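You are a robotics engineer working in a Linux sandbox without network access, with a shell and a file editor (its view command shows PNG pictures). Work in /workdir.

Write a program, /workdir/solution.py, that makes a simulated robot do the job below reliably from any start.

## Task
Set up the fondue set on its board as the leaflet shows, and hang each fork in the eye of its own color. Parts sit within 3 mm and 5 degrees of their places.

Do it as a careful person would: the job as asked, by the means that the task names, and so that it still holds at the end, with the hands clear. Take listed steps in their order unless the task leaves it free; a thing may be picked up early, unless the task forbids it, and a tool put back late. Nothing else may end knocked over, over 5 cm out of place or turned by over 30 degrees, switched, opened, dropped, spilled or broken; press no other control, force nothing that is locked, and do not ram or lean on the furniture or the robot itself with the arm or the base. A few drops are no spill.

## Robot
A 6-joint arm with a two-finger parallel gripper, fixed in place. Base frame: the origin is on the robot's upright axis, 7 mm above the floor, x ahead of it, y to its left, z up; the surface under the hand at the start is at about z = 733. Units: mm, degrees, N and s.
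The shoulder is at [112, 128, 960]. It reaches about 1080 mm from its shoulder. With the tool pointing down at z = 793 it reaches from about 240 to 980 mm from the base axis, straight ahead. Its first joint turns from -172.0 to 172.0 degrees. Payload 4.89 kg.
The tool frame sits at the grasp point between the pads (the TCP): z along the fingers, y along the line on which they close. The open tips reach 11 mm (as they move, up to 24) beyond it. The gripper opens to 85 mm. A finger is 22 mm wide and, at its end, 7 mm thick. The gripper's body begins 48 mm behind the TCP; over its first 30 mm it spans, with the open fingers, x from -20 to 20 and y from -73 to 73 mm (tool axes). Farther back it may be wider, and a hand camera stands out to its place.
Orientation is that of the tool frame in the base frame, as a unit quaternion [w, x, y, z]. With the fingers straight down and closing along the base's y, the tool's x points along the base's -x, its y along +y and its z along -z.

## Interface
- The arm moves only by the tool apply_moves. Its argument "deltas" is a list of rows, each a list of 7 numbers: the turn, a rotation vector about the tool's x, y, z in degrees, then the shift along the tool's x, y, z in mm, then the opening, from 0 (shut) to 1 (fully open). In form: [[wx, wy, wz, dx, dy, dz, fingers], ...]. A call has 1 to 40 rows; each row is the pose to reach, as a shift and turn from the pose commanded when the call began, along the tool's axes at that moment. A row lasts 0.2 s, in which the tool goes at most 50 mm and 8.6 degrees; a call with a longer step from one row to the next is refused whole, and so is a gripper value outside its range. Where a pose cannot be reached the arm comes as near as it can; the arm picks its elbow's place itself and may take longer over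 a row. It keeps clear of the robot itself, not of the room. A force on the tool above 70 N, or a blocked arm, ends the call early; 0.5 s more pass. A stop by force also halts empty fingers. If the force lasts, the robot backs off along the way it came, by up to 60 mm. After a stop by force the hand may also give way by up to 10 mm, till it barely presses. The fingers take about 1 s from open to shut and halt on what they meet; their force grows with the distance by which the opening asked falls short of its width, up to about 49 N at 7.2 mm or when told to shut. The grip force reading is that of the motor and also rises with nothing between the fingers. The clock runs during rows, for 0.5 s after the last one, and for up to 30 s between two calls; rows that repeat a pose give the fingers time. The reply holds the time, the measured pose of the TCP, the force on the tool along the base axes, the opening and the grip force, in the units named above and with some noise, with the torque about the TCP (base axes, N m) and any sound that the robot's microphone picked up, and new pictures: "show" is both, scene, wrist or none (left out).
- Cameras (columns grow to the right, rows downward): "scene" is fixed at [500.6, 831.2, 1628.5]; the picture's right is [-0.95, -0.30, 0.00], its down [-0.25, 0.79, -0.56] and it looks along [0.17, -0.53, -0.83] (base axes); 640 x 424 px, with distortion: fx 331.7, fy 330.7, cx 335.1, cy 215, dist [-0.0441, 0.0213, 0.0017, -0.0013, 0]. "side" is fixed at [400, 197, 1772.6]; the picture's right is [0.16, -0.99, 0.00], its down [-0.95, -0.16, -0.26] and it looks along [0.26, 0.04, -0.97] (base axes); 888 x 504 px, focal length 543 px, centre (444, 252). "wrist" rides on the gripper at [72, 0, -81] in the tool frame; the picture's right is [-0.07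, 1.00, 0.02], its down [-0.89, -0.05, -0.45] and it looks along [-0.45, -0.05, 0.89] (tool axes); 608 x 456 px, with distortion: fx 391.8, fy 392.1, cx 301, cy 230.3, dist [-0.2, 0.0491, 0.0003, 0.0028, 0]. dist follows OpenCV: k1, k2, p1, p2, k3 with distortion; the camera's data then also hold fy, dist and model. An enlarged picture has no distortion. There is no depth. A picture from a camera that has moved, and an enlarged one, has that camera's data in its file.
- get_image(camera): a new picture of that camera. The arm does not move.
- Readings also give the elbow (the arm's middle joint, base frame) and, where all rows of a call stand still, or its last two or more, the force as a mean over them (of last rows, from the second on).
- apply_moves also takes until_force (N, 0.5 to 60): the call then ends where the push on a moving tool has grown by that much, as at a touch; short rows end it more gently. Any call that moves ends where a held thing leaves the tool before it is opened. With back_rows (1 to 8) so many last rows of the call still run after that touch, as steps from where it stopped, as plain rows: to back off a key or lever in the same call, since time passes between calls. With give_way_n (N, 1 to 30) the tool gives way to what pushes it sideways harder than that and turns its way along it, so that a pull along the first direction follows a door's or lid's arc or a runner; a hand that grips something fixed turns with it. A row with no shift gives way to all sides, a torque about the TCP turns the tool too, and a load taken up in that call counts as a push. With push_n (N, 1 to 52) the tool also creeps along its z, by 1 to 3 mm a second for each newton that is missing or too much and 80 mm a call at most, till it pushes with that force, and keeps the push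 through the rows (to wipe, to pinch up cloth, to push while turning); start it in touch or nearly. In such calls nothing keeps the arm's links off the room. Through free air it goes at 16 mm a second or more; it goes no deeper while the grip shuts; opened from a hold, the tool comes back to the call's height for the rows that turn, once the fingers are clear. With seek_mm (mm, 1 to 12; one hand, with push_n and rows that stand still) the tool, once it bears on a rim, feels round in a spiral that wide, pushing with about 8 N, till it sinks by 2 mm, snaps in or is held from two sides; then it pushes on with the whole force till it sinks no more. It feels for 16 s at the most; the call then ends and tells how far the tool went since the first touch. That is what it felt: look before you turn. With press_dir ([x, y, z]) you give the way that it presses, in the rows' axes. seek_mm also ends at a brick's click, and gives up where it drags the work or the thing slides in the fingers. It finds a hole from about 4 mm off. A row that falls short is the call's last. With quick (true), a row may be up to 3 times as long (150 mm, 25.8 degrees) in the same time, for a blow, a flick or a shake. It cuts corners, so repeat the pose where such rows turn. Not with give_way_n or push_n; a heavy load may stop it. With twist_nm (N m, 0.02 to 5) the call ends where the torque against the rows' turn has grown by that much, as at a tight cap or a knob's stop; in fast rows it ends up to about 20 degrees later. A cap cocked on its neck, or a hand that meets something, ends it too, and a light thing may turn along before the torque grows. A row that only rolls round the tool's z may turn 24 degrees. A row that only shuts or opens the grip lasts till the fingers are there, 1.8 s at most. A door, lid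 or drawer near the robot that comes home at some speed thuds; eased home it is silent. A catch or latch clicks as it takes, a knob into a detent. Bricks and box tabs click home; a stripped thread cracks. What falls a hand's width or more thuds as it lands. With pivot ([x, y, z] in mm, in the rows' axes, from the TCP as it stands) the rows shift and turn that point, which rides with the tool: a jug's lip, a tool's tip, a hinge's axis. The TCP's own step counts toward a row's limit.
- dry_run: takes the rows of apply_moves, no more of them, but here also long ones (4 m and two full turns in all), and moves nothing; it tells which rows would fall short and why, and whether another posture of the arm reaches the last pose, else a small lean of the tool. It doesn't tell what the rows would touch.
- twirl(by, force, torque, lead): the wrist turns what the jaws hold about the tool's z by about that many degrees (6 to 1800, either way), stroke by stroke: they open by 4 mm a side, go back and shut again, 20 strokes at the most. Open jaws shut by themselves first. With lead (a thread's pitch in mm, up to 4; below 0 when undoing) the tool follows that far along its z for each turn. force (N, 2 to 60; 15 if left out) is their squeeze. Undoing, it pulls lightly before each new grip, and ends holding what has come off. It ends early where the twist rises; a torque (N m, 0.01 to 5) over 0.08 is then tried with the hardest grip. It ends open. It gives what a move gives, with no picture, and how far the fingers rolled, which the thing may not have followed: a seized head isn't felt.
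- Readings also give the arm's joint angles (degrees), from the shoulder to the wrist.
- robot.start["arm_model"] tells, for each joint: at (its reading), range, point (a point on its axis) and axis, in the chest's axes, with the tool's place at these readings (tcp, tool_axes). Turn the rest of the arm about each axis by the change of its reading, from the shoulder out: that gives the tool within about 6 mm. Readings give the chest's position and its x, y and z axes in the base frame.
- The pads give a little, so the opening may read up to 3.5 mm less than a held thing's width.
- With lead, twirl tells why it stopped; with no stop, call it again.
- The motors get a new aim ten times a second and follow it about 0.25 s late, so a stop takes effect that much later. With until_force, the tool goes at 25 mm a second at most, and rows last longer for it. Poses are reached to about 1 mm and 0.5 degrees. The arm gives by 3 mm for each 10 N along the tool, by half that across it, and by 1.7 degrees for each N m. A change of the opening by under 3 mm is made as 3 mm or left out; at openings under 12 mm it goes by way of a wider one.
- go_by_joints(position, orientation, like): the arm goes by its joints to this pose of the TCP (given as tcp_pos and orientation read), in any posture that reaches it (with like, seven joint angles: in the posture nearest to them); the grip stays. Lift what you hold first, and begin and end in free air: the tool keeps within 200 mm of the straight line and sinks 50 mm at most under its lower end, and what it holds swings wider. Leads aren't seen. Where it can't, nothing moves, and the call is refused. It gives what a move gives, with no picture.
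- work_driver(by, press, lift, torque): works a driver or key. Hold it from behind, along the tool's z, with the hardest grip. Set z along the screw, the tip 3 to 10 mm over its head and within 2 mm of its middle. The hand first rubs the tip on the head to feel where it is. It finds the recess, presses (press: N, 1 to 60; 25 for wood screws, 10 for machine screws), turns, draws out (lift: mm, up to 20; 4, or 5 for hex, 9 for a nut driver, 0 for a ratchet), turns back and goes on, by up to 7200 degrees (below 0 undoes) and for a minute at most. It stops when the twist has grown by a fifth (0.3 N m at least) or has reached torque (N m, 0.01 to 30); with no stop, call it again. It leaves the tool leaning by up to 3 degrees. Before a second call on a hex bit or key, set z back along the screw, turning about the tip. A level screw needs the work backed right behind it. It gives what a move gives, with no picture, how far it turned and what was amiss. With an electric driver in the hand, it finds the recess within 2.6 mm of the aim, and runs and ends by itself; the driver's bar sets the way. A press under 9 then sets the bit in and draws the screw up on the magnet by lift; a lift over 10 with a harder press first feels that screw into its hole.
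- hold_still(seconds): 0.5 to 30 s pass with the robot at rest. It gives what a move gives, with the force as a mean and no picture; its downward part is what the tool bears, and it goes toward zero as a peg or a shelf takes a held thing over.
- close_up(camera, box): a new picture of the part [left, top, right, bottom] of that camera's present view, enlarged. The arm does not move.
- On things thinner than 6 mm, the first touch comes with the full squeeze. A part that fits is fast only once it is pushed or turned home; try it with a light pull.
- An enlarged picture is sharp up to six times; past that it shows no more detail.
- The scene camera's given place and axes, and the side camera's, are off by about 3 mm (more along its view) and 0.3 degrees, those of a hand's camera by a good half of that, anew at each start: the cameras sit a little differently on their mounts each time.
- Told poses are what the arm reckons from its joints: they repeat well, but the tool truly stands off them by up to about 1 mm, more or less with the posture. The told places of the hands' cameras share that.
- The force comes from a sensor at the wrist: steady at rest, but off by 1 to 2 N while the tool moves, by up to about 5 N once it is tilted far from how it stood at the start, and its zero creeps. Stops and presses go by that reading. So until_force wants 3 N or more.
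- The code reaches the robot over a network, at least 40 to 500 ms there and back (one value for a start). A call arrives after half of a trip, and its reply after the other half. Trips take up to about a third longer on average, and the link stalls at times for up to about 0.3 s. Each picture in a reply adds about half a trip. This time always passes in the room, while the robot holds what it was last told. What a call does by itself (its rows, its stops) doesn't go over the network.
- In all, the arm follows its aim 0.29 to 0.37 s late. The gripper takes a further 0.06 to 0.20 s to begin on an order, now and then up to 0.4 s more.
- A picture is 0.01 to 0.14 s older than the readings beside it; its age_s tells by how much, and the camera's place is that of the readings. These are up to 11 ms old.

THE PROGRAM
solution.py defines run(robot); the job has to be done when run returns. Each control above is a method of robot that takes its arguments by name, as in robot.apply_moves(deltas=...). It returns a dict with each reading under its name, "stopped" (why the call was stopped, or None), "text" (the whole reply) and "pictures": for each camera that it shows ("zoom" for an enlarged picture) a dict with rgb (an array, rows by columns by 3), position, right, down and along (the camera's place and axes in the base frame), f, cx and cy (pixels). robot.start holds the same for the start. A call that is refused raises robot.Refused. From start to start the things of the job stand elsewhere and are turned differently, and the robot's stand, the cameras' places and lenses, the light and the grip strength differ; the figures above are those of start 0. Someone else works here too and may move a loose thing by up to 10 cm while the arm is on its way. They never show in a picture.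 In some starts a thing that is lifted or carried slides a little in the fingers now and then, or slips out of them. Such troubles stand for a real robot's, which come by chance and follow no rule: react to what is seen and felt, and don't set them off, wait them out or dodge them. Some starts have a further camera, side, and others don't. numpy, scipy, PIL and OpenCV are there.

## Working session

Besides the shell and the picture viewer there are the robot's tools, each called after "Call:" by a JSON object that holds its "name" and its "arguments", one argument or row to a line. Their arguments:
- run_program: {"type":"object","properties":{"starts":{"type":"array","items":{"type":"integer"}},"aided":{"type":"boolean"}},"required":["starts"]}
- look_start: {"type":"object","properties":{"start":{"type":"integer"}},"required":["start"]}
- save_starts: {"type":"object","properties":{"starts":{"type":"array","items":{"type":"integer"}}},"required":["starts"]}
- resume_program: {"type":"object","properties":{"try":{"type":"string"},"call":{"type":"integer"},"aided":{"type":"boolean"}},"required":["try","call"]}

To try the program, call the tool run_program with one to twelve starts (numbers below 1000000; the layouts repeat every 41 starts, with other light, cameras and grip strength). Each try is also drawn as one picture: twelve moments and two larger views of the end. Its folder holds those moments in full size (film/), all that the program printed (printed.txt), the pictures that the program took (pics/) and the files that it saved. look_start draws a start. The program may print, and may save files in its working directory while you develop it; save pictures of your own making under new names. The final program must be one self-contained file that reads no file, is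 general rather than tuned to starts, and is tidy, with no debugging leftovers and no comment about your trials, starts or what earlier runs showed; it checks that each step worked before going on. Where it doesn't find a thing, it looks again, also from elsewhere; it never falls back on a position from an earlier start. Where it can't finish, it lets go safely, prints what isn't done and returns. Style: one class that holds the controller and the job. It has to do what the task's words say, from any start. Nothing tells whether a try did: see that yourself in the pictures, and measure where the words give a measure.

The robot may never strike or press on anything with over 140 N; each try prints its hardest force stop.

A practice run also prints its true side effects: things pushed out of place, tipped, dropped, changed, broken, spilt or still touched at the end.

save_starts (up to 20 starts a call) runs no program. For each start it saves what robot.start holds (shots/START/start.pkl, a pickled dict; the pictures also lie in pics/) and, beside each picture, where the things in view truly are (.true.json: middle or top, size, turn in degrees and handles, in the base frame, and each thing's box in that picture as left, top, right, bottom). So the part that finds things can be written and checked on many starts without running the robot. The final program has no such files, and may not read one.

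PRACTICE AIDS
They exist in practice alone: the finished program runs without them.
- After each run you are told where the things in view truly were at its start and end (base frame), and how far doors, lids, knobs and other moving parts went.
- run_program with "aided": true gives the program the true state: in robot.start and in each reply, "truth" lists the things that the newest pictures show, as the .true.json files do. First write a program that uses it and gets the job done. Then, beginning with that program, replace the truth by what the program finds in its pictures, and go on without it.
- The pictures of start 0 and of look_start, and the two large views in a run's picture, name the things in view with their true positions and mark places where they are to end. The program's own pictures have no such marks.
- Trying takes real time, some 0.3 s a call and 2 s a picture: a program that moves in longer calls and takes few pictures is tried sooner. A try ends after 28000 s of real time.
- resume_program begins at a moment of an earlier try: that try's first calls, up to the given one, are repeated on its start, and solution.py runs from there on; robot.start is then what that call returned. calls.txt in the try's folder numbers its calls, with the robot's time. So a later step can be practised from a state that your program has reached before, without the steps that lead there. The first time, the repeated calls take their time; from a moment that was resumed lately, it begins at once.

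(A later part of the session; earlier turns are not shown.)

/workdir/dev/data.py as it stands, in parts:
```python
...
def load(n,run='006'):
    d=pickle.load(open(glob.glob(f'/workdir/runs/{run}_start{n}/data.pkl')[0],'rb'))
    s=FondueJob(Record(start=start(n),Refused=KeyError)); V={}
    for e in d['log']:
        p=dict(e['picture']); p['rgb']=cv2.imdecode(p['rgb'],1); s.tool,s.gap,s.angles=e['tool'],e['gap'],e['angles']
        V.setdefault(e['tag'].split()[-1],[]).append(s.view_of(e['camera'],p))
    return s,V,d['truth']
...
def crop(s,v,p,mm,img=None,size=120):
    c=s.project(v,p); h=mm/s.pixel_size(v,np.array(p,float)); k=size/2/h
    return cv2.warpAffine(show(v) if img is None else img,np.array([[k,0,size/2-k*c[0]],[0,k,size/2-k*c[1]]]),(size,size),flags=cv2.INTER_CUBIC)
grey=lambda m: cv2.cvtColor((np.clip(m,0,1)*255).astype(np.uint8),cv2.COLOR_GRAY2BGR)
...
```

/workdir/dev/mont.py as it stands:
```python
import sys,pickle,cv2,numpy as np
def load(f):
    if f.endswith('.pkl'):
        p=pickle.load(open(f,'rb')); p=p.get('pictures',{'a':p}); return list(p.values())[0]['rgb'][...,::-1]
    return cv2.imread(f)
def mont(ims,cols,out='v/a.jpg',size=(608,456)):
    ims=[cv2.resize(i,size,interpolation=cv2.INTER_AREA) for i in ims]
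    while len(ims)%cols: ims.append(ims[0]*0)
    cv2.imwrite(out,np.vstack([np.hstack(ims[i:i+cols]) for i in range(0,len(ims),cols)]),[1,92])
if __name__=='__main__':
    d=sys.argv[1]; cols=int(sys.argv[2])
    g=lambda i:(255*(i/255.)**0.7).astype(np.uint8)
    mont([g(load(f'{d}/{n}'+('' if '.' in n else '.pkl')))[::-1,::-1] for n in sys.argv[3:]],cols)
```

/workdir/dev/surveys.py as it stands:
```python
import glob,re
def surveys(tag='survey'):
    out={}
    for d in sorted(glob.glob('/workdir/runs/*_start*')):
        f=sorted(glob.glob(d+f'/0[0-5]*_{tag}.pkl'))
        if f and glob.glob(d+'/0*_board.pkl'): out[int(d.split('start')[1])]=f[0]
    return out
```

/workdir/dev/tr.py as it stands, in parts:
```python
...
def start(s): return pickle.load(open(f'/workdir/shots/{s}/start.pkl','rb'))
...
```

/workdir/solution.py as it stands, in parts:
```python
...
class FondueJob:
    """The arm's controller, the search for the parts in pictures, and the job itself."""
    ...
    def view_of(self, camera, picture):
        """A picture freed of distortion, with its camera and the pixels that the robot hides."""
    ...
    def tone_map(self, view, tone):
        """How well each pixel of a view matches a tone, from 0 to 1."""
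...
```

```bash
cd /workdir && ls runs/041_start1058/pics/*.png | wc -l; ls runs/041_start1058/pics/*.png | tail -130 | xargs -n1 basename | tr '\n' ' '; echo; tail -12 runs/041_start1058/calls.txt | cut -c1-300; cat dev/log_tail.py; cat dev/cup_tail.py
```

```text
257
426_zoom.png 440_zoom.png 442_zoom.png 444_zoom.png 446_zoom.png 448_zoom.png 451_wrist.png 453_wrist.png 455_wrist.png 457_zoom.png 459_zoom.png 461_zoom.png 463_zoom.png 465_zoom.png 467_zoom.png 469_zoom.png 472_zoom.png 474_zoom.png 485_wrist.png 486_zoom.png 487_zoom.png 498_zoom.png 500_zoom.png 502_zoom.png 504_zoom.png 506_wrist.png 508_wrist.png 510_wrist.png 512_wrist.png 514_wrist.png 516_wrist.png 519_wrist.png 521_wrist.png 523_wrist.png 525_wrist.png 527_wrist.png 529_wrist.png 531_wrist.png 533_wrist.png 535_wrist.png 537_zoom.png 539_zoom.png 541_zoom.png 543_zoom.png 545_wrist.png 548_wrist.png 550_wrist.png 552_wrist.png 554_wrist.png 556_wrist.png 558_wrist.png 560_wrist.png 562_wrist.png 564_wrist.png 566_wrist.png 568_wrist.png 570_wrist.png 572_wrist.png 575_zoom.png 577_zoom.png 579_zoom.png 581_wrist.png 583_wrist.png 585_wrist.png 587_wrist.png 589_wrist.png 591_wrist.png 593_wrist.png 595_wrist.png 597_wrist.png 599_wrist.png 601_wrist.png 604_wrist.png 606_wrist.png 608_wrist.png 610_wrist.png 612_zoom.png 614_zoom.png 616_zoom.png 618_wrist.png 620_wrist.png 622_wrist.png 624_wrist.png 626_wrist.png 628_wrist.png 631_wrist.png 633_wrist.png 635_wrist.png 637_wrist.png 639_wrist.png 641_wrist.png 643_wrist.png 645_wrist.png 647_wrist.png 649_zoom.png 651_zoom.png 653_zoom.png 655_wrist.png 657_wrist.png 659_wrist.png 661_wrist.png 664_wrist.png 666_wrist.png 668_wrist.png 670_wrist.png 672_wrist.png 674_wrist.png 676_wrist.png 678_wrist.png 680_wrist.png 682_wrist.png 684_wrist.png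 686_zoom.png 688_zoom.png 690_zoom.png 692_wrist.png 694_wrist.png 696_wrist.png 699_wrist.png 701_wrist.png 703_wrist.png 705_wrist.png 707_wrist.png 709_wrist.png 711_wrist.png 713_wrist.png 715_wrist.png 717_wrist.png 719_wrist.png 721_wrist.png 
655 1570.5 s get_image
656 1573.8 s apply_moves
657 1574.2 s get_image
658 1577.5 s apply_moves
659 1577.7 s get_image
660 1580.4 s apply_moves
661 1580.8 s get_image
662 1583.6 s apply_moves
663 1584.0 s get_image
664 1586.6 s apply_moves
665 1586.9 s get_image
666 1599.7 s apply_moves

import pickle, time, sys, traceback
np.set_printoptions(suppress=True, precision=1, linewidth=200)
class Spy:
    def __init__(s, robot): s.r=robot; s.start=robot.start; s.Refused=robot.Refused; s.truth=robot.start.get('truth') or []; s.n=0; s.time=0; s.log=open('log.txt','w',buffering=1); s.cpu=0
    def __getattr__(s, n):
        def f(**k):
            r=getattr(s.r,n)(**k); s.n+=1; s.time=r.get('time',s.time)
            if r.get('truth'): names={t['name'] for t in r['truth']}; s.truth=[t for t in s.truth if t['name'] not in names]+r['truth']
            if r.get('stopped'): print(f'    #{s.n} stop', r['stopped'][:40 if 'as was asked' in r['stopped'] else 300], r.get('contact_force'), 'gap', r.get('finger_gap'), 'tcp', r.get('tcp_pos'), file=s.log)
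            return r
        return f
class Dev(FondueJob):
    def L(s,*a): print(f'#{s.robot.n} t{s.robot.time:.0f} c{time.process_time():.0f}',*a,file=s.robot.log)
    def err(s,kind,P):
        c={'cup':(0,0,14),'cover':(0,0,8.7),'ring':(0,0,8),'pot':(32,0,31.5),'lid':(0,0,19.5),'leg':(0,0,40),'board':(0,0,58)}.get(kind,(0,0,-18))
        T=[t for t in s.robot.truth if t['name'].replace('fondue ','').endswith(kind)]
        if not T or P is None: return '-'
        m=s.apply(P,np.array(c)*s.scale); t=min(T,key=lambda t:np.linalg.norm(t['centre']-m))
        s.lasterr=np.linalg.norm(m-t['centre'])
        return f"err{m-t['centre']} tilt {s.angle(P[:3,2],Z):.1f}/{t['tilt']} yaw {s.heading(P[:,0]):.0f}/{t['yaw']:.0f}"
    def fit(s,views,kind,pose,*a,**k):
        r=super().fit(views,kind,pose,*a,**k); s.lastviews=views; s.fits=getattr(s,'fits',[])[-30:]+[r]; return r
    def state(s):
        return pickle.dumps({k:v for k,v in s.__dict__.items() if k not in('robot','setbacks','shapes','surfaces','lastviews','fits','shots','overviews')})
    def snap(s,tag,state,views,things,**extra):
        name=f'{s.robot.n:03d}_{tag}'.replace(' ','_'); ims=[]
        for v in views:
            o=(255*(v.rgb[...,::-1]/255)**.75).astype(np.uint8).copy(); o[v.usable==0]=o[v.usable==0]//4*3+np.uint8([50,0,0])
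            for kind,P in things:
                if P is None: continue
                for p in s.outline(v,v.pose,*s.body(kind,P),()).pixels.round().astype(int): o[p[1],p[0]]=(255,255,0)
            ims.append(cv2.resize(o,(o.shape[1]*456//o.shape[0],456)))
        if ims: cv2.imwrite(name+'.jpg',np.hstack(ims),[1,88])
        V=[dict(v.__dict__,maps={},rgb=cv2.imencode('.jpg',v.rgb,[1,97,cv2.IMWRITE_JPEG_SAMPLING_FACTOR,cv2.IMWRITE_JPEG_SAMPLING_FACTOR_444])[1],usable=cv2.imencode('.png',v.usable)[1]) for v in views]
        pickle.dump(dict(state=state,views=V,truth=s.robot.truth,**extra),open(name+'.pkl','wb'))
    def view_of(s,*a):
        for w in getattr(s,'shots',[])[:-10]+s.overviews: w.maps={}
        v=super().view_of(*a); s.shots=getattr(s,'shots',[])[-15:]+[v]; return v
    def calibrate(s):
        s.shots=[]
        try: r=super().calibrate(); s.L('board',s.err('board',s.board),'k %.3f'%s.scale,'table %.1f'%s.table,'trim',s.trim['wrist'][:3,3]); return r
        finally: s.snap('board',s.state(),s.shots[:4],[('board',s.board)])
    def track_board(s):
        s.shots=[]; s.fits=[]; st=s.state(); b=s.board; super().track_board(); s.L('  track',[int(f.support*100) for f in s.fits],s.board is not b and s.err('board',s.board)); s.snap('track',st,s.shots,[('board',s.board)])
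    def lay_aside(s,*a):
        s.L('  lay aside'); return super().lay_aside(*a)
    def drag(s,p):
        a=s.middle(p); r=super().drag(p); s.L('  drag',r,s.middle(p)-a); return r
    def press(s,poses,**o):
        super().press(poses,**o); s.L('  press',(s.tool-poses[-1])[:3,3],'tilt %.0f'%s.angle(s.tool[:3,2],-Z),s.force)
    def explore(s):
        super().explore(); s.L('borders',[(round(s.heading(n)),round(o)) for n,o in s.borders],'fences',[round(o) for n,o in s.fences],'scenery',len(s.scenery)); s.snap('explore',s.state(),s.overviews+s.shots[-2:],[])
    def survey(s,*a):
        st=s.state(); super().survey(*a); s.snap('survey',st,a[0],[(p.kind,p.pose) for p in s.parts])
        s.L('survey missing',[p.kind for p in s.parts if p.pose is None],'leaflet',s.leaflet and round(s.leaflet.support,2),'fixed',s.fixed,'scenery',len(s.scenery),'WRONG',[p.kind for p in s.known() if s.robot.truth and s.err(p.kind,p.pose)!='-' and s.lasterr>8])
    def find(s,kind):
        s.shots=[]; st=s.state(); p=None
        try: p=super().find(kind); s.L('FIND',kind,s.err(kind,p.pose)); return p
        finally: s.snap('find_'+kind,st,s.shots,[(kind,p and p.pose)],kind=kind)
    def plan(s,part,*a,**k):
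        g=super().plan(part,*a,**k); s.L('  plan',part.kind,g and 'cost %.0f/%.0f tilt %.0f gap %.0f'%(g.cost,g.total,s.angle(g.pick[:3,2],-Z),g.gap)); return g
    def set_fingers(s,gap):
        super().set_fingers(gap)
        if gap==0: s.shut=s.gap
    def put_down(s,pose):
        p=s.held; super().put_down(pose); s.L('  put down tilt %.0f'%s.angle(p.pose[:3,2],Z),p.pose[:3,3])
    def take(s,part,grip):
        s.shots=[]; s.fits=[]; s.shut=-1
        try: super().take(part,grip)
        finally: s.L('  take',s.fits and np.array(s.fits[-1].supports)*100,s.err(part.kind,part.pose),'gap %.1f/%.1f'%(s.shut,grip.width),s.force); s.snap('take_'+part.kind,s.state(),s.shots,[(part.kind,part.pose)])
    def measure_grip(s,*a):
        s.shots=[]; s.fits=[]; st=s.state(); e=s.tool@s.grip; g=s.grip; r=super().measure_grip(*a); k=s.held.kind
        s.L('  held slid %.1f'%r,[int(f.support*100) for f in s.fits],'prior',s.err(k,e),'post',s.err(k,s.tool@s.grip)); s.snap('held_'+k,st,s.shots,[(k,s.tool@s.grip)]); return r
    def lower(s,pose,*a,**k):
        r=super().lower(pose,*a,**k); s.L('  lower short %.1f'%r,'xy',((s.tool@s.grip)-pose)[:2,3],'F',s.force); return r
    def examine(s,seat):
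        s.shots=[]; s.fits=[]; st=s.state(); part=seat.part
        try: return super().examine(seat)
        finally:
            home=s.board@s.sized(seat.pose); s.L('  examine',part.kind,part.placed,seat.done,[int(f.support*100) for f in s.fits],'off',part.pose is not None and (s.inverse(home)@part.pose)[:3,3],s.err(part.kind,part.pose))
            s.snap('exam_'+part.kind,st,s.shots,[(part.kind,part.pose)],seat=seat,index=[p is part for p in s.parts].index(True))
import builtins
def print(*a,**k):
    builtins.print(*a,**k)
    if not k: JOB.L("SETBACK",*a, traceback.format_exc() if sys.exc_info()[0] not in (None,RuntimeError,LookupError) else "")
def run(robot):
    global JOB
    s=JOB=Dev(Spy(robot))
    try: s.run()
    finally: s.L('end')

import pickle, time, sys, traceback
np.set_printoptions(suppress=True, precision=1, linewidth=200)
class Spy:
    def __init__(s, robot): s.r=robot; s.start=robot.start; s.Refused=robot.Refused; s.truth=robot.start.get('truth') or []; s.n=0; s.time=0; s.log=open('log.txt','w',buffering=1); s.cpu=0
    def __getattr__(s, n):
        def f(**k):
            r=getattr(s.r,n)(**k); s.n+=1; s.time=r.get('time',s.time)
            if r.get('truth'): names={t['name'] for t in r['truth']}; s.truth=[t for t in s.truth if t['name'] not in names]+r['truth']
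            if r.get('stopped'): print(f'    #{s.n} stop', r['stopped'][:40 if 'as was asked' in r['stopped'] else 300], r.get('contact_force'), 'gap', r.get('finger_gap'), 'tcp', r.get('tcp_pos'), file=s.log)
            return r
        return f
class Dev(FondueJob):
    def L(s,*a): print(f'#{s.robot.n} t{s.robot.time:.0f} c{time.process_time():.0f}',*a,file=s.robot.log)
    def err(s,kind,P):
        c={'cup':(0,0,14),'cover':(0,0,8.7),'ring':(0,0,8),'pot':(32,0,31.5),'lid':(0,0,19.5),'leg':(0,0,40),'board':(0,0,58)}.get(kind,(0,0,-18))
        T=[t for t in s.robot.truth if t['name'].replace('fondue ','').endswith(kind)]
        if not T or P is None: return '-'
        m=s.apply(P,np.array(c)*s.scale); t=min(T,key=lambda t:np.linalg.norm(t['centre']-m))
        s.lasterr=np.linalg.norm(m-t['centre'])
        return f"err{m-t['centre']} tilt {s.angle(P[:3,2],Z):.1f}/{t['tilt']} yaw {s.heading(P[:,0]):.0f}/{t['yaw']:.0f}"
    def fit(s,views,kind,pose,*a,**k):
        r=super().fit(views,kind,pose,*a,**k); s.lastviews=views; s.fits=getattr(s,'fits',[])[-30:]+[r]; return r
    def state(s):
        return pickle.dumps({k:v for k,v in s.__dict__.items() if k not in('robot','setbacks','shapes','surfaces','lastviews','fits','shots','overviews')})
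    def snap(s,tag,state,views,things,**extra):
        name=f'{s.robot.n:03d}_{tag}'.replace(' ','_'); ims=[]
        for v in views:
            o=(255*(v.rgb[...,::-1]/255)**.75).astype(np.uint8).copy(); o[v.usable==0]=o[v.usable==0]//4*3+np.uint8([50,0,0])
            for kind,P in things:
                if P is None: continue
                for p in s.outline(v,v.pose,*s.body(kind,P),()).pixels.round().astype(int): o[p[1],p[0]]=(255,255,0)
            ims.append(cv2.resize(o,(o.shape[1]*456//o.shape[0],456)))
        if ims: cv2.imwrite(name+'.jpg',np.hstack(ims),[1,88])
        V=[dict(v.__dict__,maps={},rgb=cv2.imencode('.jpg',v.rgb,[1,97,cv2.IMWRITE_JPEG_SAMPLING_FACTOR,cv2.IMWRITE_JPEG_SAMPLING_FACTOR_444])[1],usable=cv2.imencode('.png',v.usable)[1]) for v in views]
        pickle.dump(dict(state=state,views=V,truth=s.robot.truth,**extra),open(name+'.pkl','wb'))
    def view_of(s,*a):
        for w in getattr(s,'shots',[])[:-10]+s.overviews: w.maps={}
        v=super().view_of(*a); s.shots=getattr(s,'shots',[])[-15:]+[v]; return v
    def calibrate(s):
        s.shots=[]
        try: r=super().calibrate(); s.L('board',s.err('board',s.board),'k %.3f'%s.scale,'table %.1f'%s.table,'trim',s.trim['wrist'][:3,3]); return r
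        finally: s.snap('board',s.state(),s.shots[:4],[('board',s.board)])
    def track_board(s):
        s.shots=[]; s.fits=[]; st=s.state(); b=s.board; super().track_board(); s.L('  track',[int(f.support*100) for f in s.fits],s.board is not b and s.err('board',s.board)); s.snap('track',st,s.shots,[('board',s.board)])
    def lay_aside(s,*a):
        s.L('  lay aside'); return super().lay_aside(*a)
    def drag(s,p):
        a=s.middle(p); r=super().drag(p); s.L('  drag',r,s.middle(p)-a); return r
    def press(s,poses,**o):
        super().press(poses,**o); s.L('  press',(s.tool-poses[-1])[:3,3],'tilt %.0f'%s.angle(s.tool[:3,2],-Z),s.force)
    def explore(s):
        super().explore(); s.L('borders',[(round(s.heading(n)),round(o)) for n,o in s.borders],'fences',[round(o) for n,o in s.fences],'scenery',len(s.scenery)); s.snap('explore',s.state(),s.overviews+s.shots[-2:],[])
    def survey(s,*a):
        st=s.state(); super().survey(*a); s.snap('survey',st,a[0],[(p.kind,p.pose) for p in s.parts])
        s.L('survey missing',[p.kind for p in s.parts if p.pose is None],'leaflet',s.leaflet and round(s.leaflet.support,2),'fixed',s.fixed,'scenery',len(s.scenery),'WRONG',[p.kind for p in s.known() if s.robot.truth and s.err(p.kind,p.pose)!='-' and s.lasterr>8])
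    def find(s,kind):
        s.shots=[]; st=s.state(); p=None
        try: p=super().find(kind); s.L('FIND',kind,s.err(kind,p.pose)); return p
        finally: s.snap('find_'+kind,st,s.shots,[(kind,p and p.pose)],kind=kind)
    def plan(s,part,*a,**k):
        g=super().plan(part,*a,**k); s.L('  plan',part.kind,g and 'cost %.0f/%.0f tilt %.0f gap %.0f'%(g.cost,g.total,s.angle(g.pick[:3,2],-Z),g.gap)); return g
    def set_fingers(s,gap):
        super().set_fingers(gap)
        if gap==0: s.shut=s.gap
    def put_down(s,pose):
        p=s.held; super().put_down(pose); s.L('  put down tilt %.0f'%s.angle(p.pose[:3,2],Z),p.pose[:3,3])
    def take(s,part,grip):
        s.shots=[]; s.fits=[]; s.shut=-1
        try: super().take(part,grip)
        finally: s.L('  take',s.fits and np.array(s.fits[-1].supports)*100,s.err(part.kind,part.pose),'gap %.1f/%.1f'%(s.shut,grip.width),s.force); s.snap('take_'+part.kind,s.state(),s.shots,[(part.kind,part.pose)])
    def measure_grip(s,*a):
        s.shots=[]; s.fits=[]; st=s.state(); e=s.tool@s.grip; g=s.grip; r=super().measure_grip(*a); k=s.held.kind
        s.L('  held slid %.1f'%r,[int(f.support*100) for f in s.fits],'prior',s.err(k,e),'post',s.err(k,s.tool@s.grip)); s.snap('held_'+k,st,s.shots,[(k,s.tool@s.grip)]); return r
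    def lower(s,pose,*a,**k):
        r=super().lower(pose,*a,**k); s.L('  lower short %.1f'%r,'xy',((s.tool@s.grip)-pose)[:2,3],'F',s.force); return r
    def examine(s,seat):
        s.shots=[]; s.fits=[]; st=s.state(); part=seat.part
        try: return super().examine(seat)
        finally:
            home=s.board@s.sized(seat.pose); s.L('  examine',part.kind,part.placed,seat.done,[int(f.support*100) for f in s.fits],'off',part.pose is not None and (s.inverse(home)@part.pose)[:3,3],s.err(part.kind,part.pose))
            s.snap('exam_'+part.kind,st,s.shots,[(part.kind,part.pose)],seat=seat,index=[p is part for p in s.parts].index(True))
import builtins
def print(*a,**k):
    builtins.print(*a,**k)
    if not k: JOB.L("SETBACK",*a, traceback.format_exc() if sys.exc_info()[0] not in (None,RuntimeError,LookupError) else "")
def run(robot):
    global JOB
    s=JOB=Dev(Spy(robot))
    try: s.run()
    finally: s.L('end')
class Dev2(Dev):
    def confirm(s,part):
        s.shots=[]; st=s.state(); was=s.middle(part); r=super().confirm(part); s.L('confirm',part.kind,was,r,s.err(part.kind,part.pose))
        s.snap('confirm',st,s.shots,[(part.kind,part.pose)],centre=was)
        return r
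    def search(s,part,count):
        if count>2: raise LookupError('enough')
        s.shots=[]; st=s.state(); super().search(part,count); s.L('search',count,s.err(part.kind,part.pose)); s.snap('search',st,s.shots,[(part.kind,part.pose)])
    def assemble(s): s.find('cup')
def run(robot):
    global JOB
    s=JOB=Dev2(Spy(robot))
    try: s.run()
    finally: s.L('end')
```

```bash
cd /workdir && for f in runs/*/calls.txt; do echo "$(tail -1 $f | cut -d' ' -f1,2) $f"; done | sort -k2 -n | tail -5; python3 - <<'E'
import cv2,numpy as np
d='runs/041_start1058/pics/'
names=['498_zoom','500_zoom','502_zoom','504_zoom','506_wrist','508_wrist','510_wrist','537_zoom','539_zoom','541_zoom','543_zoom','575_zoom']
ims=[]
for n in names:
    im=cv2.imread(d+n+'.png'); im=cv2.resize(im,(400,300)); cv2.putText(im,n,(5,20),0,.6,(255,255,255),2); ims.append(im)
cv2.imwrite('v/a.jpg',np.vstack([np.hstack(ims[i:i+4]) for i in range(0,12,4)]),[1,90])
E
```

```text
965 2433.5 runs/033_start13/calls.txt
879 2494.4 runs/018_start3/calls.txt
949 2527.4 runs/018_start0/calls.txt
956 3152.0 runs/026_start31/calls.txt
1411 4512.2 runs/025_start31/calls.txt
```

View /workdir/v/a.jpg

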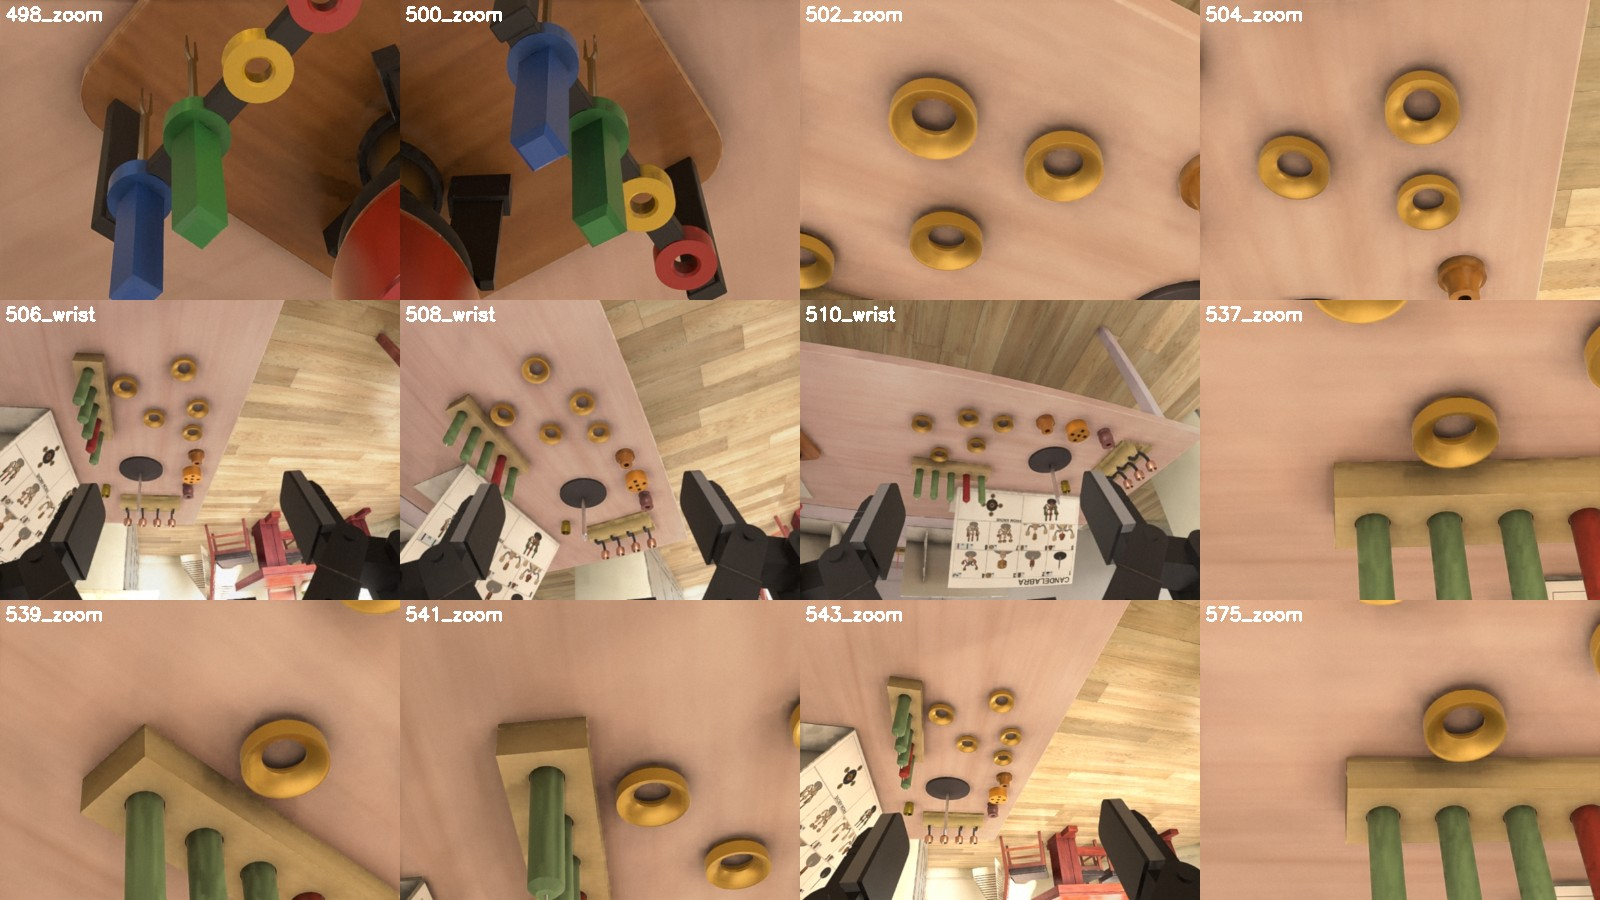

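```bash
cd /workdir && cat src/2_cam.py; cat dev/data.py; cat dev/build.sh; ls runs/041_start1058/pics/*.png | head -130 | xargs -n1 basename | sed 's/.png//' | tr '\n' ' '; cat runs/041_start1058/pics/013_wrist.json
```

```text
    # ------------------------------------------------------------------ cameras

    @staticmethod
    def camera_pose(picture):
        result = np.eye(4)
        axes = np.array([picture[key] for key in ("right", "down", "along")], float)
        result[:3, :3] = Rotation.from_matrix(axes.T).as_matrix()
        result[:3, 3] = picture["position"]
        return result

    @staticmethod
    def lens(picture):
        return np.array([[picture["f"], 0, picture["cx"]],
                         [0, picture.get("fy", picture["f"]), picture["cy"]], [0, 0, 1.0]])

    def view_of(self, camera, picture):
        """A picture freed of distortion, with its camera and the pixels that the robot hides."""
        rgb, lens = np.ascontiguousarray(picture["rgb"], np.uint8), self.lens(picture)
        usable = np.ones(rgb.shape[:2], np.uint8)
        if picture.get("dist") is not None:
            maps = cv2.initUndistortRectifyMap(lens, np.array(picture["dist"], float), None, lens,
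                                               rgb.shape[1::-1], cv2.CV_32FC1)
            rgb = cv2.remap(rgb, *maps, cv2.INTER_CUBIC)
            usable = cv2.remap(usable, *maps, cv2.INTER_NEAREST)
        told = self.camera_pose(picture)
        tool = told @ self.inverse(self.mount) if camera == "wrist" else self.tool
        view = Record(camera=camera, rgb=rgb, lens=lens, tool=tool, usable=usable,
                      pose=told @ self.trim[camera], maps={})
        self.mask_robot(view)
        return view

    def picture(self, camera="wrist"):
        return self.view_of(camera, self.robot.get_image(camera=camera)["pictures"][camera])

    def close_up(self, points, margin, camera="wrist"):
        """An enlarged view that holds the points and a margin (mm) around them."""
        picture = self.robot.start["pictures"][camera]
        place = self.tool @ self.mount if camera == "wrist" else self.camera_pose(picture)
        local = self.apply(self.inverse(place @ self.trim[camera]), np.reshape(points, (-1, 3)))
        depth = np.maximum(local[:, 2:], 20)
        rays = np.c_[np.clip(local[:, :2] / depth, -1.1, 1.1), np.ones(len(local))]
        pixels = cv2.projectPoints(rays, np.zeros(3), np.zeros(3), self.lens(picture),
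                                   np.array(picture.get("dist", np.zeros(5)), float))[0][:, 0]
        size = np.array(picture["rgb"].shape[1::-1], float)
        border = margin * picture["f"] / depth
        low = np.clip((pixels - border).min(0), 0, size)
        high = np.clip((pixels + border).max(0), 0, size)
        half = size / 2 * np.clip(np.max((high - low) / size), 1 / 6, 1)
        if half[0] > 0.43 * size[0]:
            return self.picture(camera)
        middle = np.clip((low + high) / 2, half, size - half)
        reply = self.robot.close_up(camera=camera, box=np.r_[middle - half, middle + half].tolist())
        return self.view_of(camera, reply["pictures"]["zoom"])

    @staticmethod
    def project(view, points, pose=None):
        pose = view.pose if pose is None else pose
        local = (np.asarray(points, float) - pose[:3, 3]) @ pose[:3, :3]
        flat = local[..., :2] / np.maximum(local[..., 2:], 5)
        return flat * view.lens[[0, 1], [0, 1]] + view.lens[:2, 2]

    @staticmethod
    def pixel_size(view, point):
        return abs((point - view.pose[:3, 3]) @ view.pose[:3, 2]) / view.lens[0, 0]

    @staticmethod
    def sample(image, pixels):
        """The image's values at the pixels, and zero outside it."""
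        flat = np.asarray(pixels, np.float32).reshape(-1, 2)
        grid = np.pad(flat, ((0, 512 - len(flat) % 512), (0, 0))).reshape(-1, 512, 2)
        values = cv2.remap(image, grid, None, cv2.INTER_LINEAR).reshape(-1, *image.shape[2:])
        return values[:len(flat)].reshape(np.shape(pixels)[:-1] + image.shape[2:])

    @staticmethod
    def box_corners(*spans):
        return np.array(list(itertools.product(*spans)), float)

    def finger_blocks(self, gap):
        """Convex blocks round the pads, fingers, links and palm, as corners in the tool's frame."""
        tip, inner = self.tip_reach(gap), gap / 2
        knuckle = self.box_corners((-19, 19), (inner, inner + 32), (tip - 56, tip - 42))
        blocks = [self.box_corners((-11, 11), (inner, inner + 7.5), (tip - 38, tip)),
                  self.box_corners((-8, 8), (inner + 7, inner + 15), (tip - 38, tip - 6.5)),
                  self.box_corners((-19, 19), (inner, inner + 15), (tip - 56, tip - 37)),
                  np.r_[knuckle, self.box_corners((-19, 19), (6, 63 + gap / 8), (-62, -88))]]
        palm = self.box_corners((-19, 19), (-30, 30), (-88, -48))
        return [block * (1, side, 1) for block in blocks for side in (1, -1)] + [palm]

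    def tip_height(self, pose, gap):
        return self.apply(pose, np.concatenate(self.finger_blocks(gap)))[:, 2].min()

    def mask_robot(self, view):
        blocks = [self.apply(view.tool, block) for block in self.finger_blocks(self.gap)]
        hidden = np.zeros_like(view.usable)
        for block in blocks:
            hull = cv2.convexHull(self.project(view, block).round().astype(np.int32))
            cv2.fillConvexPoly(hidden, hull, 1)
            cv2.polylines(hidden, [hull], True, 1,
                          int(min(3 / self.pixel_size(view, view.tool[:3, 3]), 80)) + 2)
        if view.camera != "wrist":
            chain = np.r_[self.skeleton(self.angles)[1],
                          self.apply(view.tool, [-105 * Z, self.mount[:3, 3] - 15 * Z])]
            for a, b, radius in zip(chain, chain[1:], (75, 75, 60, 62, 62, 48, 30)):
                for point in np.linspace(a, b, 12):
                    if (point - view.pose[:3, 3]) @ view.pose[:3, 2] > 100:
                        cv2.circle(hidden, self.project(view, point).astype(int).tolist(),
                                   int(radius / self.pixel_size(view, point)), 1, -1)
        view.usable[hidden > 0] = 0

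    def viewpoint(self, target, swing, height, slant):
        """A pose, so high over the table, from which the hand's camera sees the target."""
        points = self.obstacles()
        for turn, tilt in itertools.product((swing, 0.7 * swing, 0.4 * swing, 0, -25, 25),
                                            range(0, 45, 5)):
            heading = self.bearing(target) + turn
            pose = self.hand_pose((0, 0, self.table + height), heading, tilt)
            eye = self.apply(pose, self.mount[:3, 3])
            back = (eye[2] - target[2]) * np.tan(np.radians(tilt + slant))
            pose[:2, 3] = (target - back * self.direction(heading) - eye)[:2]
            if (self.joints(pose, bend=25) is not None
                    and min(self.room(pose, self.FULL_GAP, points)) > 15):
                return pose
        heading = self.bearing(target)
        spot = self.arm.base + 550 * self.direction(heading + swing / 6)
        return self.hand_pose((*spot[:2], self.table + 380), heading, 30)

import sys,glob,pickle,time; sys.path[:0]=['/workdir','/workdir/dev']
from solution import *; from tr import start
from mont import mont
np.set_printoptions(suppress=True,precision=2,linewidth=200)
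STARTS=[3,5,7,12,15,17,18,19,24,28,31,32]
def load(n,run='006'):
    d=pickle.load(open(glob.glob(f'/workdir/runs/{run}_start{n}/data.pkl')[0],'rb'))
    s=FondueJob(Record(start=start(n),Refused=KeyError)); V={}
    for e in d['log']:
        p=dict(e['picture']); p['rgb']=cv2.imdecode(p['rgb'],1); s.tool,s.gap,s.angles=e['tool'],e['gap'],e['angles']
        V.setdefault(e['tag'].split()[-1],[]).append(s.view_of(e['camera'],p))
    return s,V,d['truth']
def show(v):
    o=v.rgb[...,::-1].copy(); o[v.usable==0]=o[v.usable==0]//2+np.uint8([60,0,0]); return o
def overlay(s,v,shape,corners,cam=None,others=(),o=None):
    o=(255*(v.rgb[...,::-1]/255)**.75).astype(np.uint8).copy() if o is None else o
    L=s.outline(v,v.pose if cam is None else cam,shape,corners,others)
    for p in L.pixels.round().astype(int): o[p[1],p[0]]=(255,255,0); o[p[1],p[0]-1]=(255,255,0)
    return o
def calibrated(n):
    s,V,T=load(n); b=[t for t in T if 'board' in t['name']][0]
    r=s.spot_board(V['board'][0],b['centre'],60); r=s.fit_sized(V["board"][:3]+V["survey"],'board',r.pose,r.size,(8,8,8,2,.03),(10,6,4,2,1,.7),(2,.3))
    s.board,s.scale,s.table=r.pose,r.size,r.pose[2,3]
    for vs in V.values():
        for v in vs:
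            if v.camera=='wrist': v.pose=v.pose@r.trim
    return s,V,T
def replay(f):
    import re
    f=sorted(glob.glob('/workdir/runs/'+f))[0] if not f.startswith('/') else f
    d=pickle.load(open(f,'rb')); global _S
    if '_S' not in globals(): _S=FondueJob(Record(start=start(0),Refused=KeyError))
    s=_S; s.__dict__.update(pickle.loads(d['state'])); s.shapes['board']=s.board_shape(s.colours)
    V=[Record(**dict(v,rgb=cv2.imdecode(v['rgb'],1),usable=cv2.imdecode(v['usable'],0))) for v in d['views']]
    return s,V,d
def crop(s,v,p,mm,img=None,size=120):
    c=s.project(v,p); h=mm/s.pixel_size(v,np.array(p,float)); k=size/2/h
    return cv2.warpAffine(show(v) if img is None else img,np.array([[k,0,size/2-k*c[0]],[0,k,size/2-k*c[1]]]),(size,size),flags=cv2.INTER_CUBIC)
grey=lambda m: cv2.cvtColor((np.clip(m,0,1)*255).astype(np.uint8),cv2.COLOR_GRAY2BGR)
def topmap(s,pts=None,k=.45,marks=()):
    pts=s.obstacles() if pts is None else pts; o=np.full((int(1000*k),int(1400*k),3),255,np.uint8)
    uv=lambda p:(int((1000-p[1])*k),int((1300-p[0])*k))
    for p in pts[np.argsort(pts[:,2])]:
        c=cv2.applyColorMap(np.uint8([[min(255,max(0,p[2]-s.table))]]),cv2.COLORMAP_JET)[0,0].tolist(); cv2.circle(o,uv(p),1,c,-1)
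    for p in marks: cv2.circle(o,uv(p),3,(0,0,0),1)
    return o
import __main__; __main__.Refused=KeyError
#!/bin/bash
cd /workdir; cat src/[0-8]*.py ${1:-src/9_run.py} > solution.py; python3 -m py_compile solution.py
000_scene 000_side 000_wrist 001_scene 002_side 005_zoom 008_zoom 010_zoom 013_wrist 015_wrist 018_wrist 020_wrist 023_wrist 025_wrist 028_wrist 030_wrist 033_wrist 034_zoom 035_zoom 036_scene 037_side 040_zoom 042_zoom 045_zoom 059_zoom 060_zoom 061_zoom 069_zoom 071_zoom 074_zoom 076_zoom 079_zoom 089_zoom 090_zoom 092_zoom 099_zoom 101_zoom 104_zoom 106_zoom 108_zoom 121_zoom 122_zoom 123_zoom 133_zoom 136_zoom 138_zoom 140_zoom 143_zoom 152_zoom 153_zoom 154_zoom 164_zoom 166_zoom 168_zoom 170_zoom 173_zoom 184_zoom 186_zoom 189_zoom 191_zoom 193_zoom 195_zoom 198_zoom 200_zoom 202_zoom 205_zoom 207_zoom 209_zoom 211_zoom 214_zoom 228_zoom 230_zoom 232_zoom 235_zoom 245_zoom 246_zoom 247_zoom 257_zoom 259_zoom 262_zoom 264_zoom 266_zoom 275_zoom 276_zoom 277_zoom 286_zoom 288_zoom 290_zoom 293_zoom 295_zoom 304_zoom 306_zoom 309_zoom 311_zoom 313_zoom 315_zoom 317_zoom 319_zoom 321_zoom 324_zoom 326_zoom 337_wrist 338_zoom 339_zoom 349_zoom 351_zoom 353_zoom 355_zoom 357_zoom 366_zoom 367_zoom 368_zoom 377_zoom 379_zoom 381_zoom 384_zoom 386_zoom 397_zoom 398_zoom 399_zoom 406_zoom 407_zoom 408_zoom 418_zoom 420_zoom 422_zoom 424_zoom 426_zoom 440_zoom 442_zoom {"position": [660.0, 59.8, 1216.2], "right": [-0.2134, 0.976, 0.0437], "down": [0.9417, 0.1936, 0.2753], "along": [0.2602, 0.0999, -0.9603], "f": 400.8, "cx": 304.3, "cy": 222.2, "fy": 400.8, "dist": [-0.2, 0.0575, -0.0002, -0.0008, 0], "model": "radial", "age_s": 0.044}
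```

```bash
cd /workdir && cat dev/t27.py dev/t28.py dev/t30.py dev/t31.py; df -h /workdir | tail -1
```

```text
from data import *
from surveys import surveys
import collections,os
C={'cup':(0,0,14),'cover':(0,0,8.7),'ring':(0,0,8),'pot':(32,0,31.5),'lid':(0,0,19.5),'leg':(0,0,40)}
S=sorted(surveys().items())[int(sys.argv[1])::2]
for n,f in S:
    out=f'/tmp/marg_{n}.pkl'
    if os.path.exists(out): continue
    R=[]; D=os.path.dirname(f); seen=set()
    for g in sorted(glob.glob(D+'/*_find_*.pkl')):
        kind=g.split('find_')[1][:-4].replace('_',' ')
        if kind in seen: continue
        seen.add(kind); s,V,d=replay(g)
        if len(V)!=2: R.append(('close',kind,-1,len(V),0,[],n)); continue
        s.overviews=[]; P=s.loose(kind,False); K=[p for p in P if p.pose is not None]
        if not K: continue
        p=min(K,key=lambda p:np.hypot(*p.pose[:2,3]))
        F=[x for x in s.candidates(P,V,s.middle(p),60) if np.linalg.norm((x.pose-p.pose)[:3,3])<25]; b=max(F,key=lambda f:f.score,default=None)
        if b is None: R.append(('close',kind,-2,0,0,[],n)); continue
        anchor,probes=s.anchored(kind,b.pose,s.scale)
        R.append(('close',kind,b.support,b.match,0,[s.rate(V,[q],anchor[None])[0] for q in probes],n))
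    s,V,d=replay(f); s.borders=[]; s.overviews=V
    for p in s.parts: p.pose=None
    for kind in s.SEARCH_ORDER:
        P=s.loose(kind,False); T=[np.array(t['centre']) for t in d['truth'] if t['name'].replace('fondue ','').endswith(kind)]
        F=s.candidates(P,V,s.board[:3,3],680)
        ok=lambda x:min(np.linalg.norm(s.apply(x.pose,np.array(C.get(kind,(0,0,-18)))*s.scale)-t) for t in T)
        good=[x for x in F if ok(x)<8]; bad=[x for x in F if ok(x)>20 and s.vacant(P,x.pose)]
        b=max(good,key=lambda f:f.score,default=None); o=max([x.score for x in bad],default=0)
        if b is None: R.append(('survey',kind,-2,0,9,[],n))
        else:
            anchor,probes=s.anchored(kind,b.pose,s.scale); R.append(('survey',kind,b.support,b.match,o/b.score,[s.rate(V,[q],anchor[None])[0] for q in probes],n))
        s.candidates=lambda *a:F; s.identify(P,V,s.board[:3,3],680); del s.candidates
    pickle.dump(R,open(out,'wb'))
import pickle,glob,numpy as np
np.set_printoptions(precision=2,suppress=True)
R=[r for f in glob.glob('/tmp/marg_*.pkl') for r in pickle.load(open(f,'rb'))]; print(len(glob.glob('/tmp/marg_*.pkl')))
for w in('survey','close'):
    for k in sorted({r[1] for r in R}):
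        A=[r for r in R if r[:2]==(w,k)]; G=[r for r in A if r[2]>=0]
        lo=lambda i,sg=1:' '.join('%.2f(%d)'%(r[i],r[6]) for r in sorted(G,key=lambda r:sg*r[i])[:2])
        print(w,k,'sup',lo(2),'match',lo(3),('rival '+lo(4,-1))*(w=='survey'),'probes',np.min([r[5] for r in G],0),'odd',[(r[6],r[2],r[3]) for r in A if r[2]<0])
from data import *
from surveys import surveys
import os
S=surveys()
def boost(V,k):
    for v in V:
        h=cv2.cvtColor(v.rgb.astype(np.float32),cv2.COLOR_RGB2HSV); h[...,1]=np.minimum(h[...,1]*k,1); v.rgb=cv2.cvtColor(h,cv2.COLOR_HSV2RGB).round().astype(np.uint8); v.maps={}
for n,k in((17,'pot'),(17,'lid'),(17,'red_fork'),(11,'pot'),(12,'yellow_fork'),(1039,'yellow_fork'),(19,'green_fork'),(15,'pot')):
    g=sorted(glob.glob(os.path.dirname(S[n])+f'/*_find_{k}.pkl'))[0]; out=[]
    for b in(.8,.9,1,1.1,1.25,1.4):
        s,V,d=replay(g); boost(V,b); s.overviews=[]; P=s.loose(k.replace('_',' '),False); c=s.middle(P[0])
        seen=s.identify(P,V,c,60,.45); out.append('%.1f'%np.linalg.norm(s.middle(P[0])-c) if seen else 'MISS')
    print(n,k,*out)
from data import *
import collections
C={'cup':(0,0,14),'cover':(0,0,8.7),'ring':(0,0,8),'pot':(32,0,31.5),'lid':(0,0,19.5),'leg':(0,0,40)}
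N=0
for g in sorted(glob.glob('/workdir/runs/02[34]_*/*_find_*.pkl')+glob.glob('/workdir/runs/039_*/*_find_*.pkl'))[int(sys.argv[1])::2]:
    s,V,d=replay(g); kind=d['kind']; s.overviews=[]; P=s.loose(kind,False); K=[p for p in P if p.pose is not None]
    if not K or s.loose(kind,True) or len(V)>=16: continue
    p=min(K,key=lambda p:np.hypot(*p.pose[:2,3])); leg=kind=='leg'; N+=1
    T=[np.array(t['centre']) for t in d['truth'] if t['name'].replace('fondue ','').endswith(kind)]
    err=lambda P:min(np.linalg.norm(s.apply(P,np.array(C.get(kind,(0,0,-18)))*s.scale)-t) for t in T)
    before=err(p.pose); seen=s.identify(P,V[:2],s.middle(p),90 if leg else 60,.58 if leg else .45); E=[round(float(err(q.pose)),1) for q in seen]
    if not E or max(E)>3.5 or before>8: print(g[14:],'before %.0f'%before,E,flush=True)
print(N)
/dev/vda        252G   15G   67G  18% /
```

```bash
cd /workdir && md5sum solution.py && cat dev/surveys.py dev/off_tail.py && cat > dev/t33.py <<'E'
from data import *
import json
s=FondueJob(Record(start=start(0),Refused=KeyError)); s.table=735.5; s.gap=85
def loadpic(run,n):
    f=glob.glob(f'/workdir/runs/{run}/pics/{n:03d}_*.png')[0]; p=json.load(open(f[:-4]+'.json')); p['rgb']=cv2.imread(f)[...,::-1]; return s.view_of('wrist',p)
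if __name__=='__main__':
    c=np.array([612,-7,757.]); rows=[]
    for n in (13,15,20,23,384,386,422,424):
        v=loadpic('041_start1058',n)
        hsv=cv2.cvtColor(cv2.GaussianBlur(v.rgb.astype(np.float32),(0,0),.8),cv2.COLOR_RGB2HSV)
        rows.append(np.vstack([crop(s,v,c,90,size=200),crop(s,v,c,90,grey(s.tone_map(v,'yellow')),200),crop(s,v,c,90,grey(hsv[...,1]),200),crop(s,v,c,90,grey(hsv[...,0]/70),200)]))
    cv2.imwrite('/workdir/v/a.jpg',np.hstack(rows),[1,92])
E
cd dev && export OMP_NUM_THREADS=1 OPENBLAS_NUM_THREADS=1 && python3 t33.py
```

```text
e8290a38cb5a6d87eee313751a219c04  solution.py
import glob,re
def surveys(tag='survey'):
    out={}
    for d in sorted(glob.glob('/workdir/runs/*_start*')):
        f=sorted(glob.glob(d+f'/0[0-5]*_{tag}.pkl'))
        if f and glob.glob(d+'/0*_board.pkl'): out[int(d.split('start')[1])]=f[0]
    return out
```

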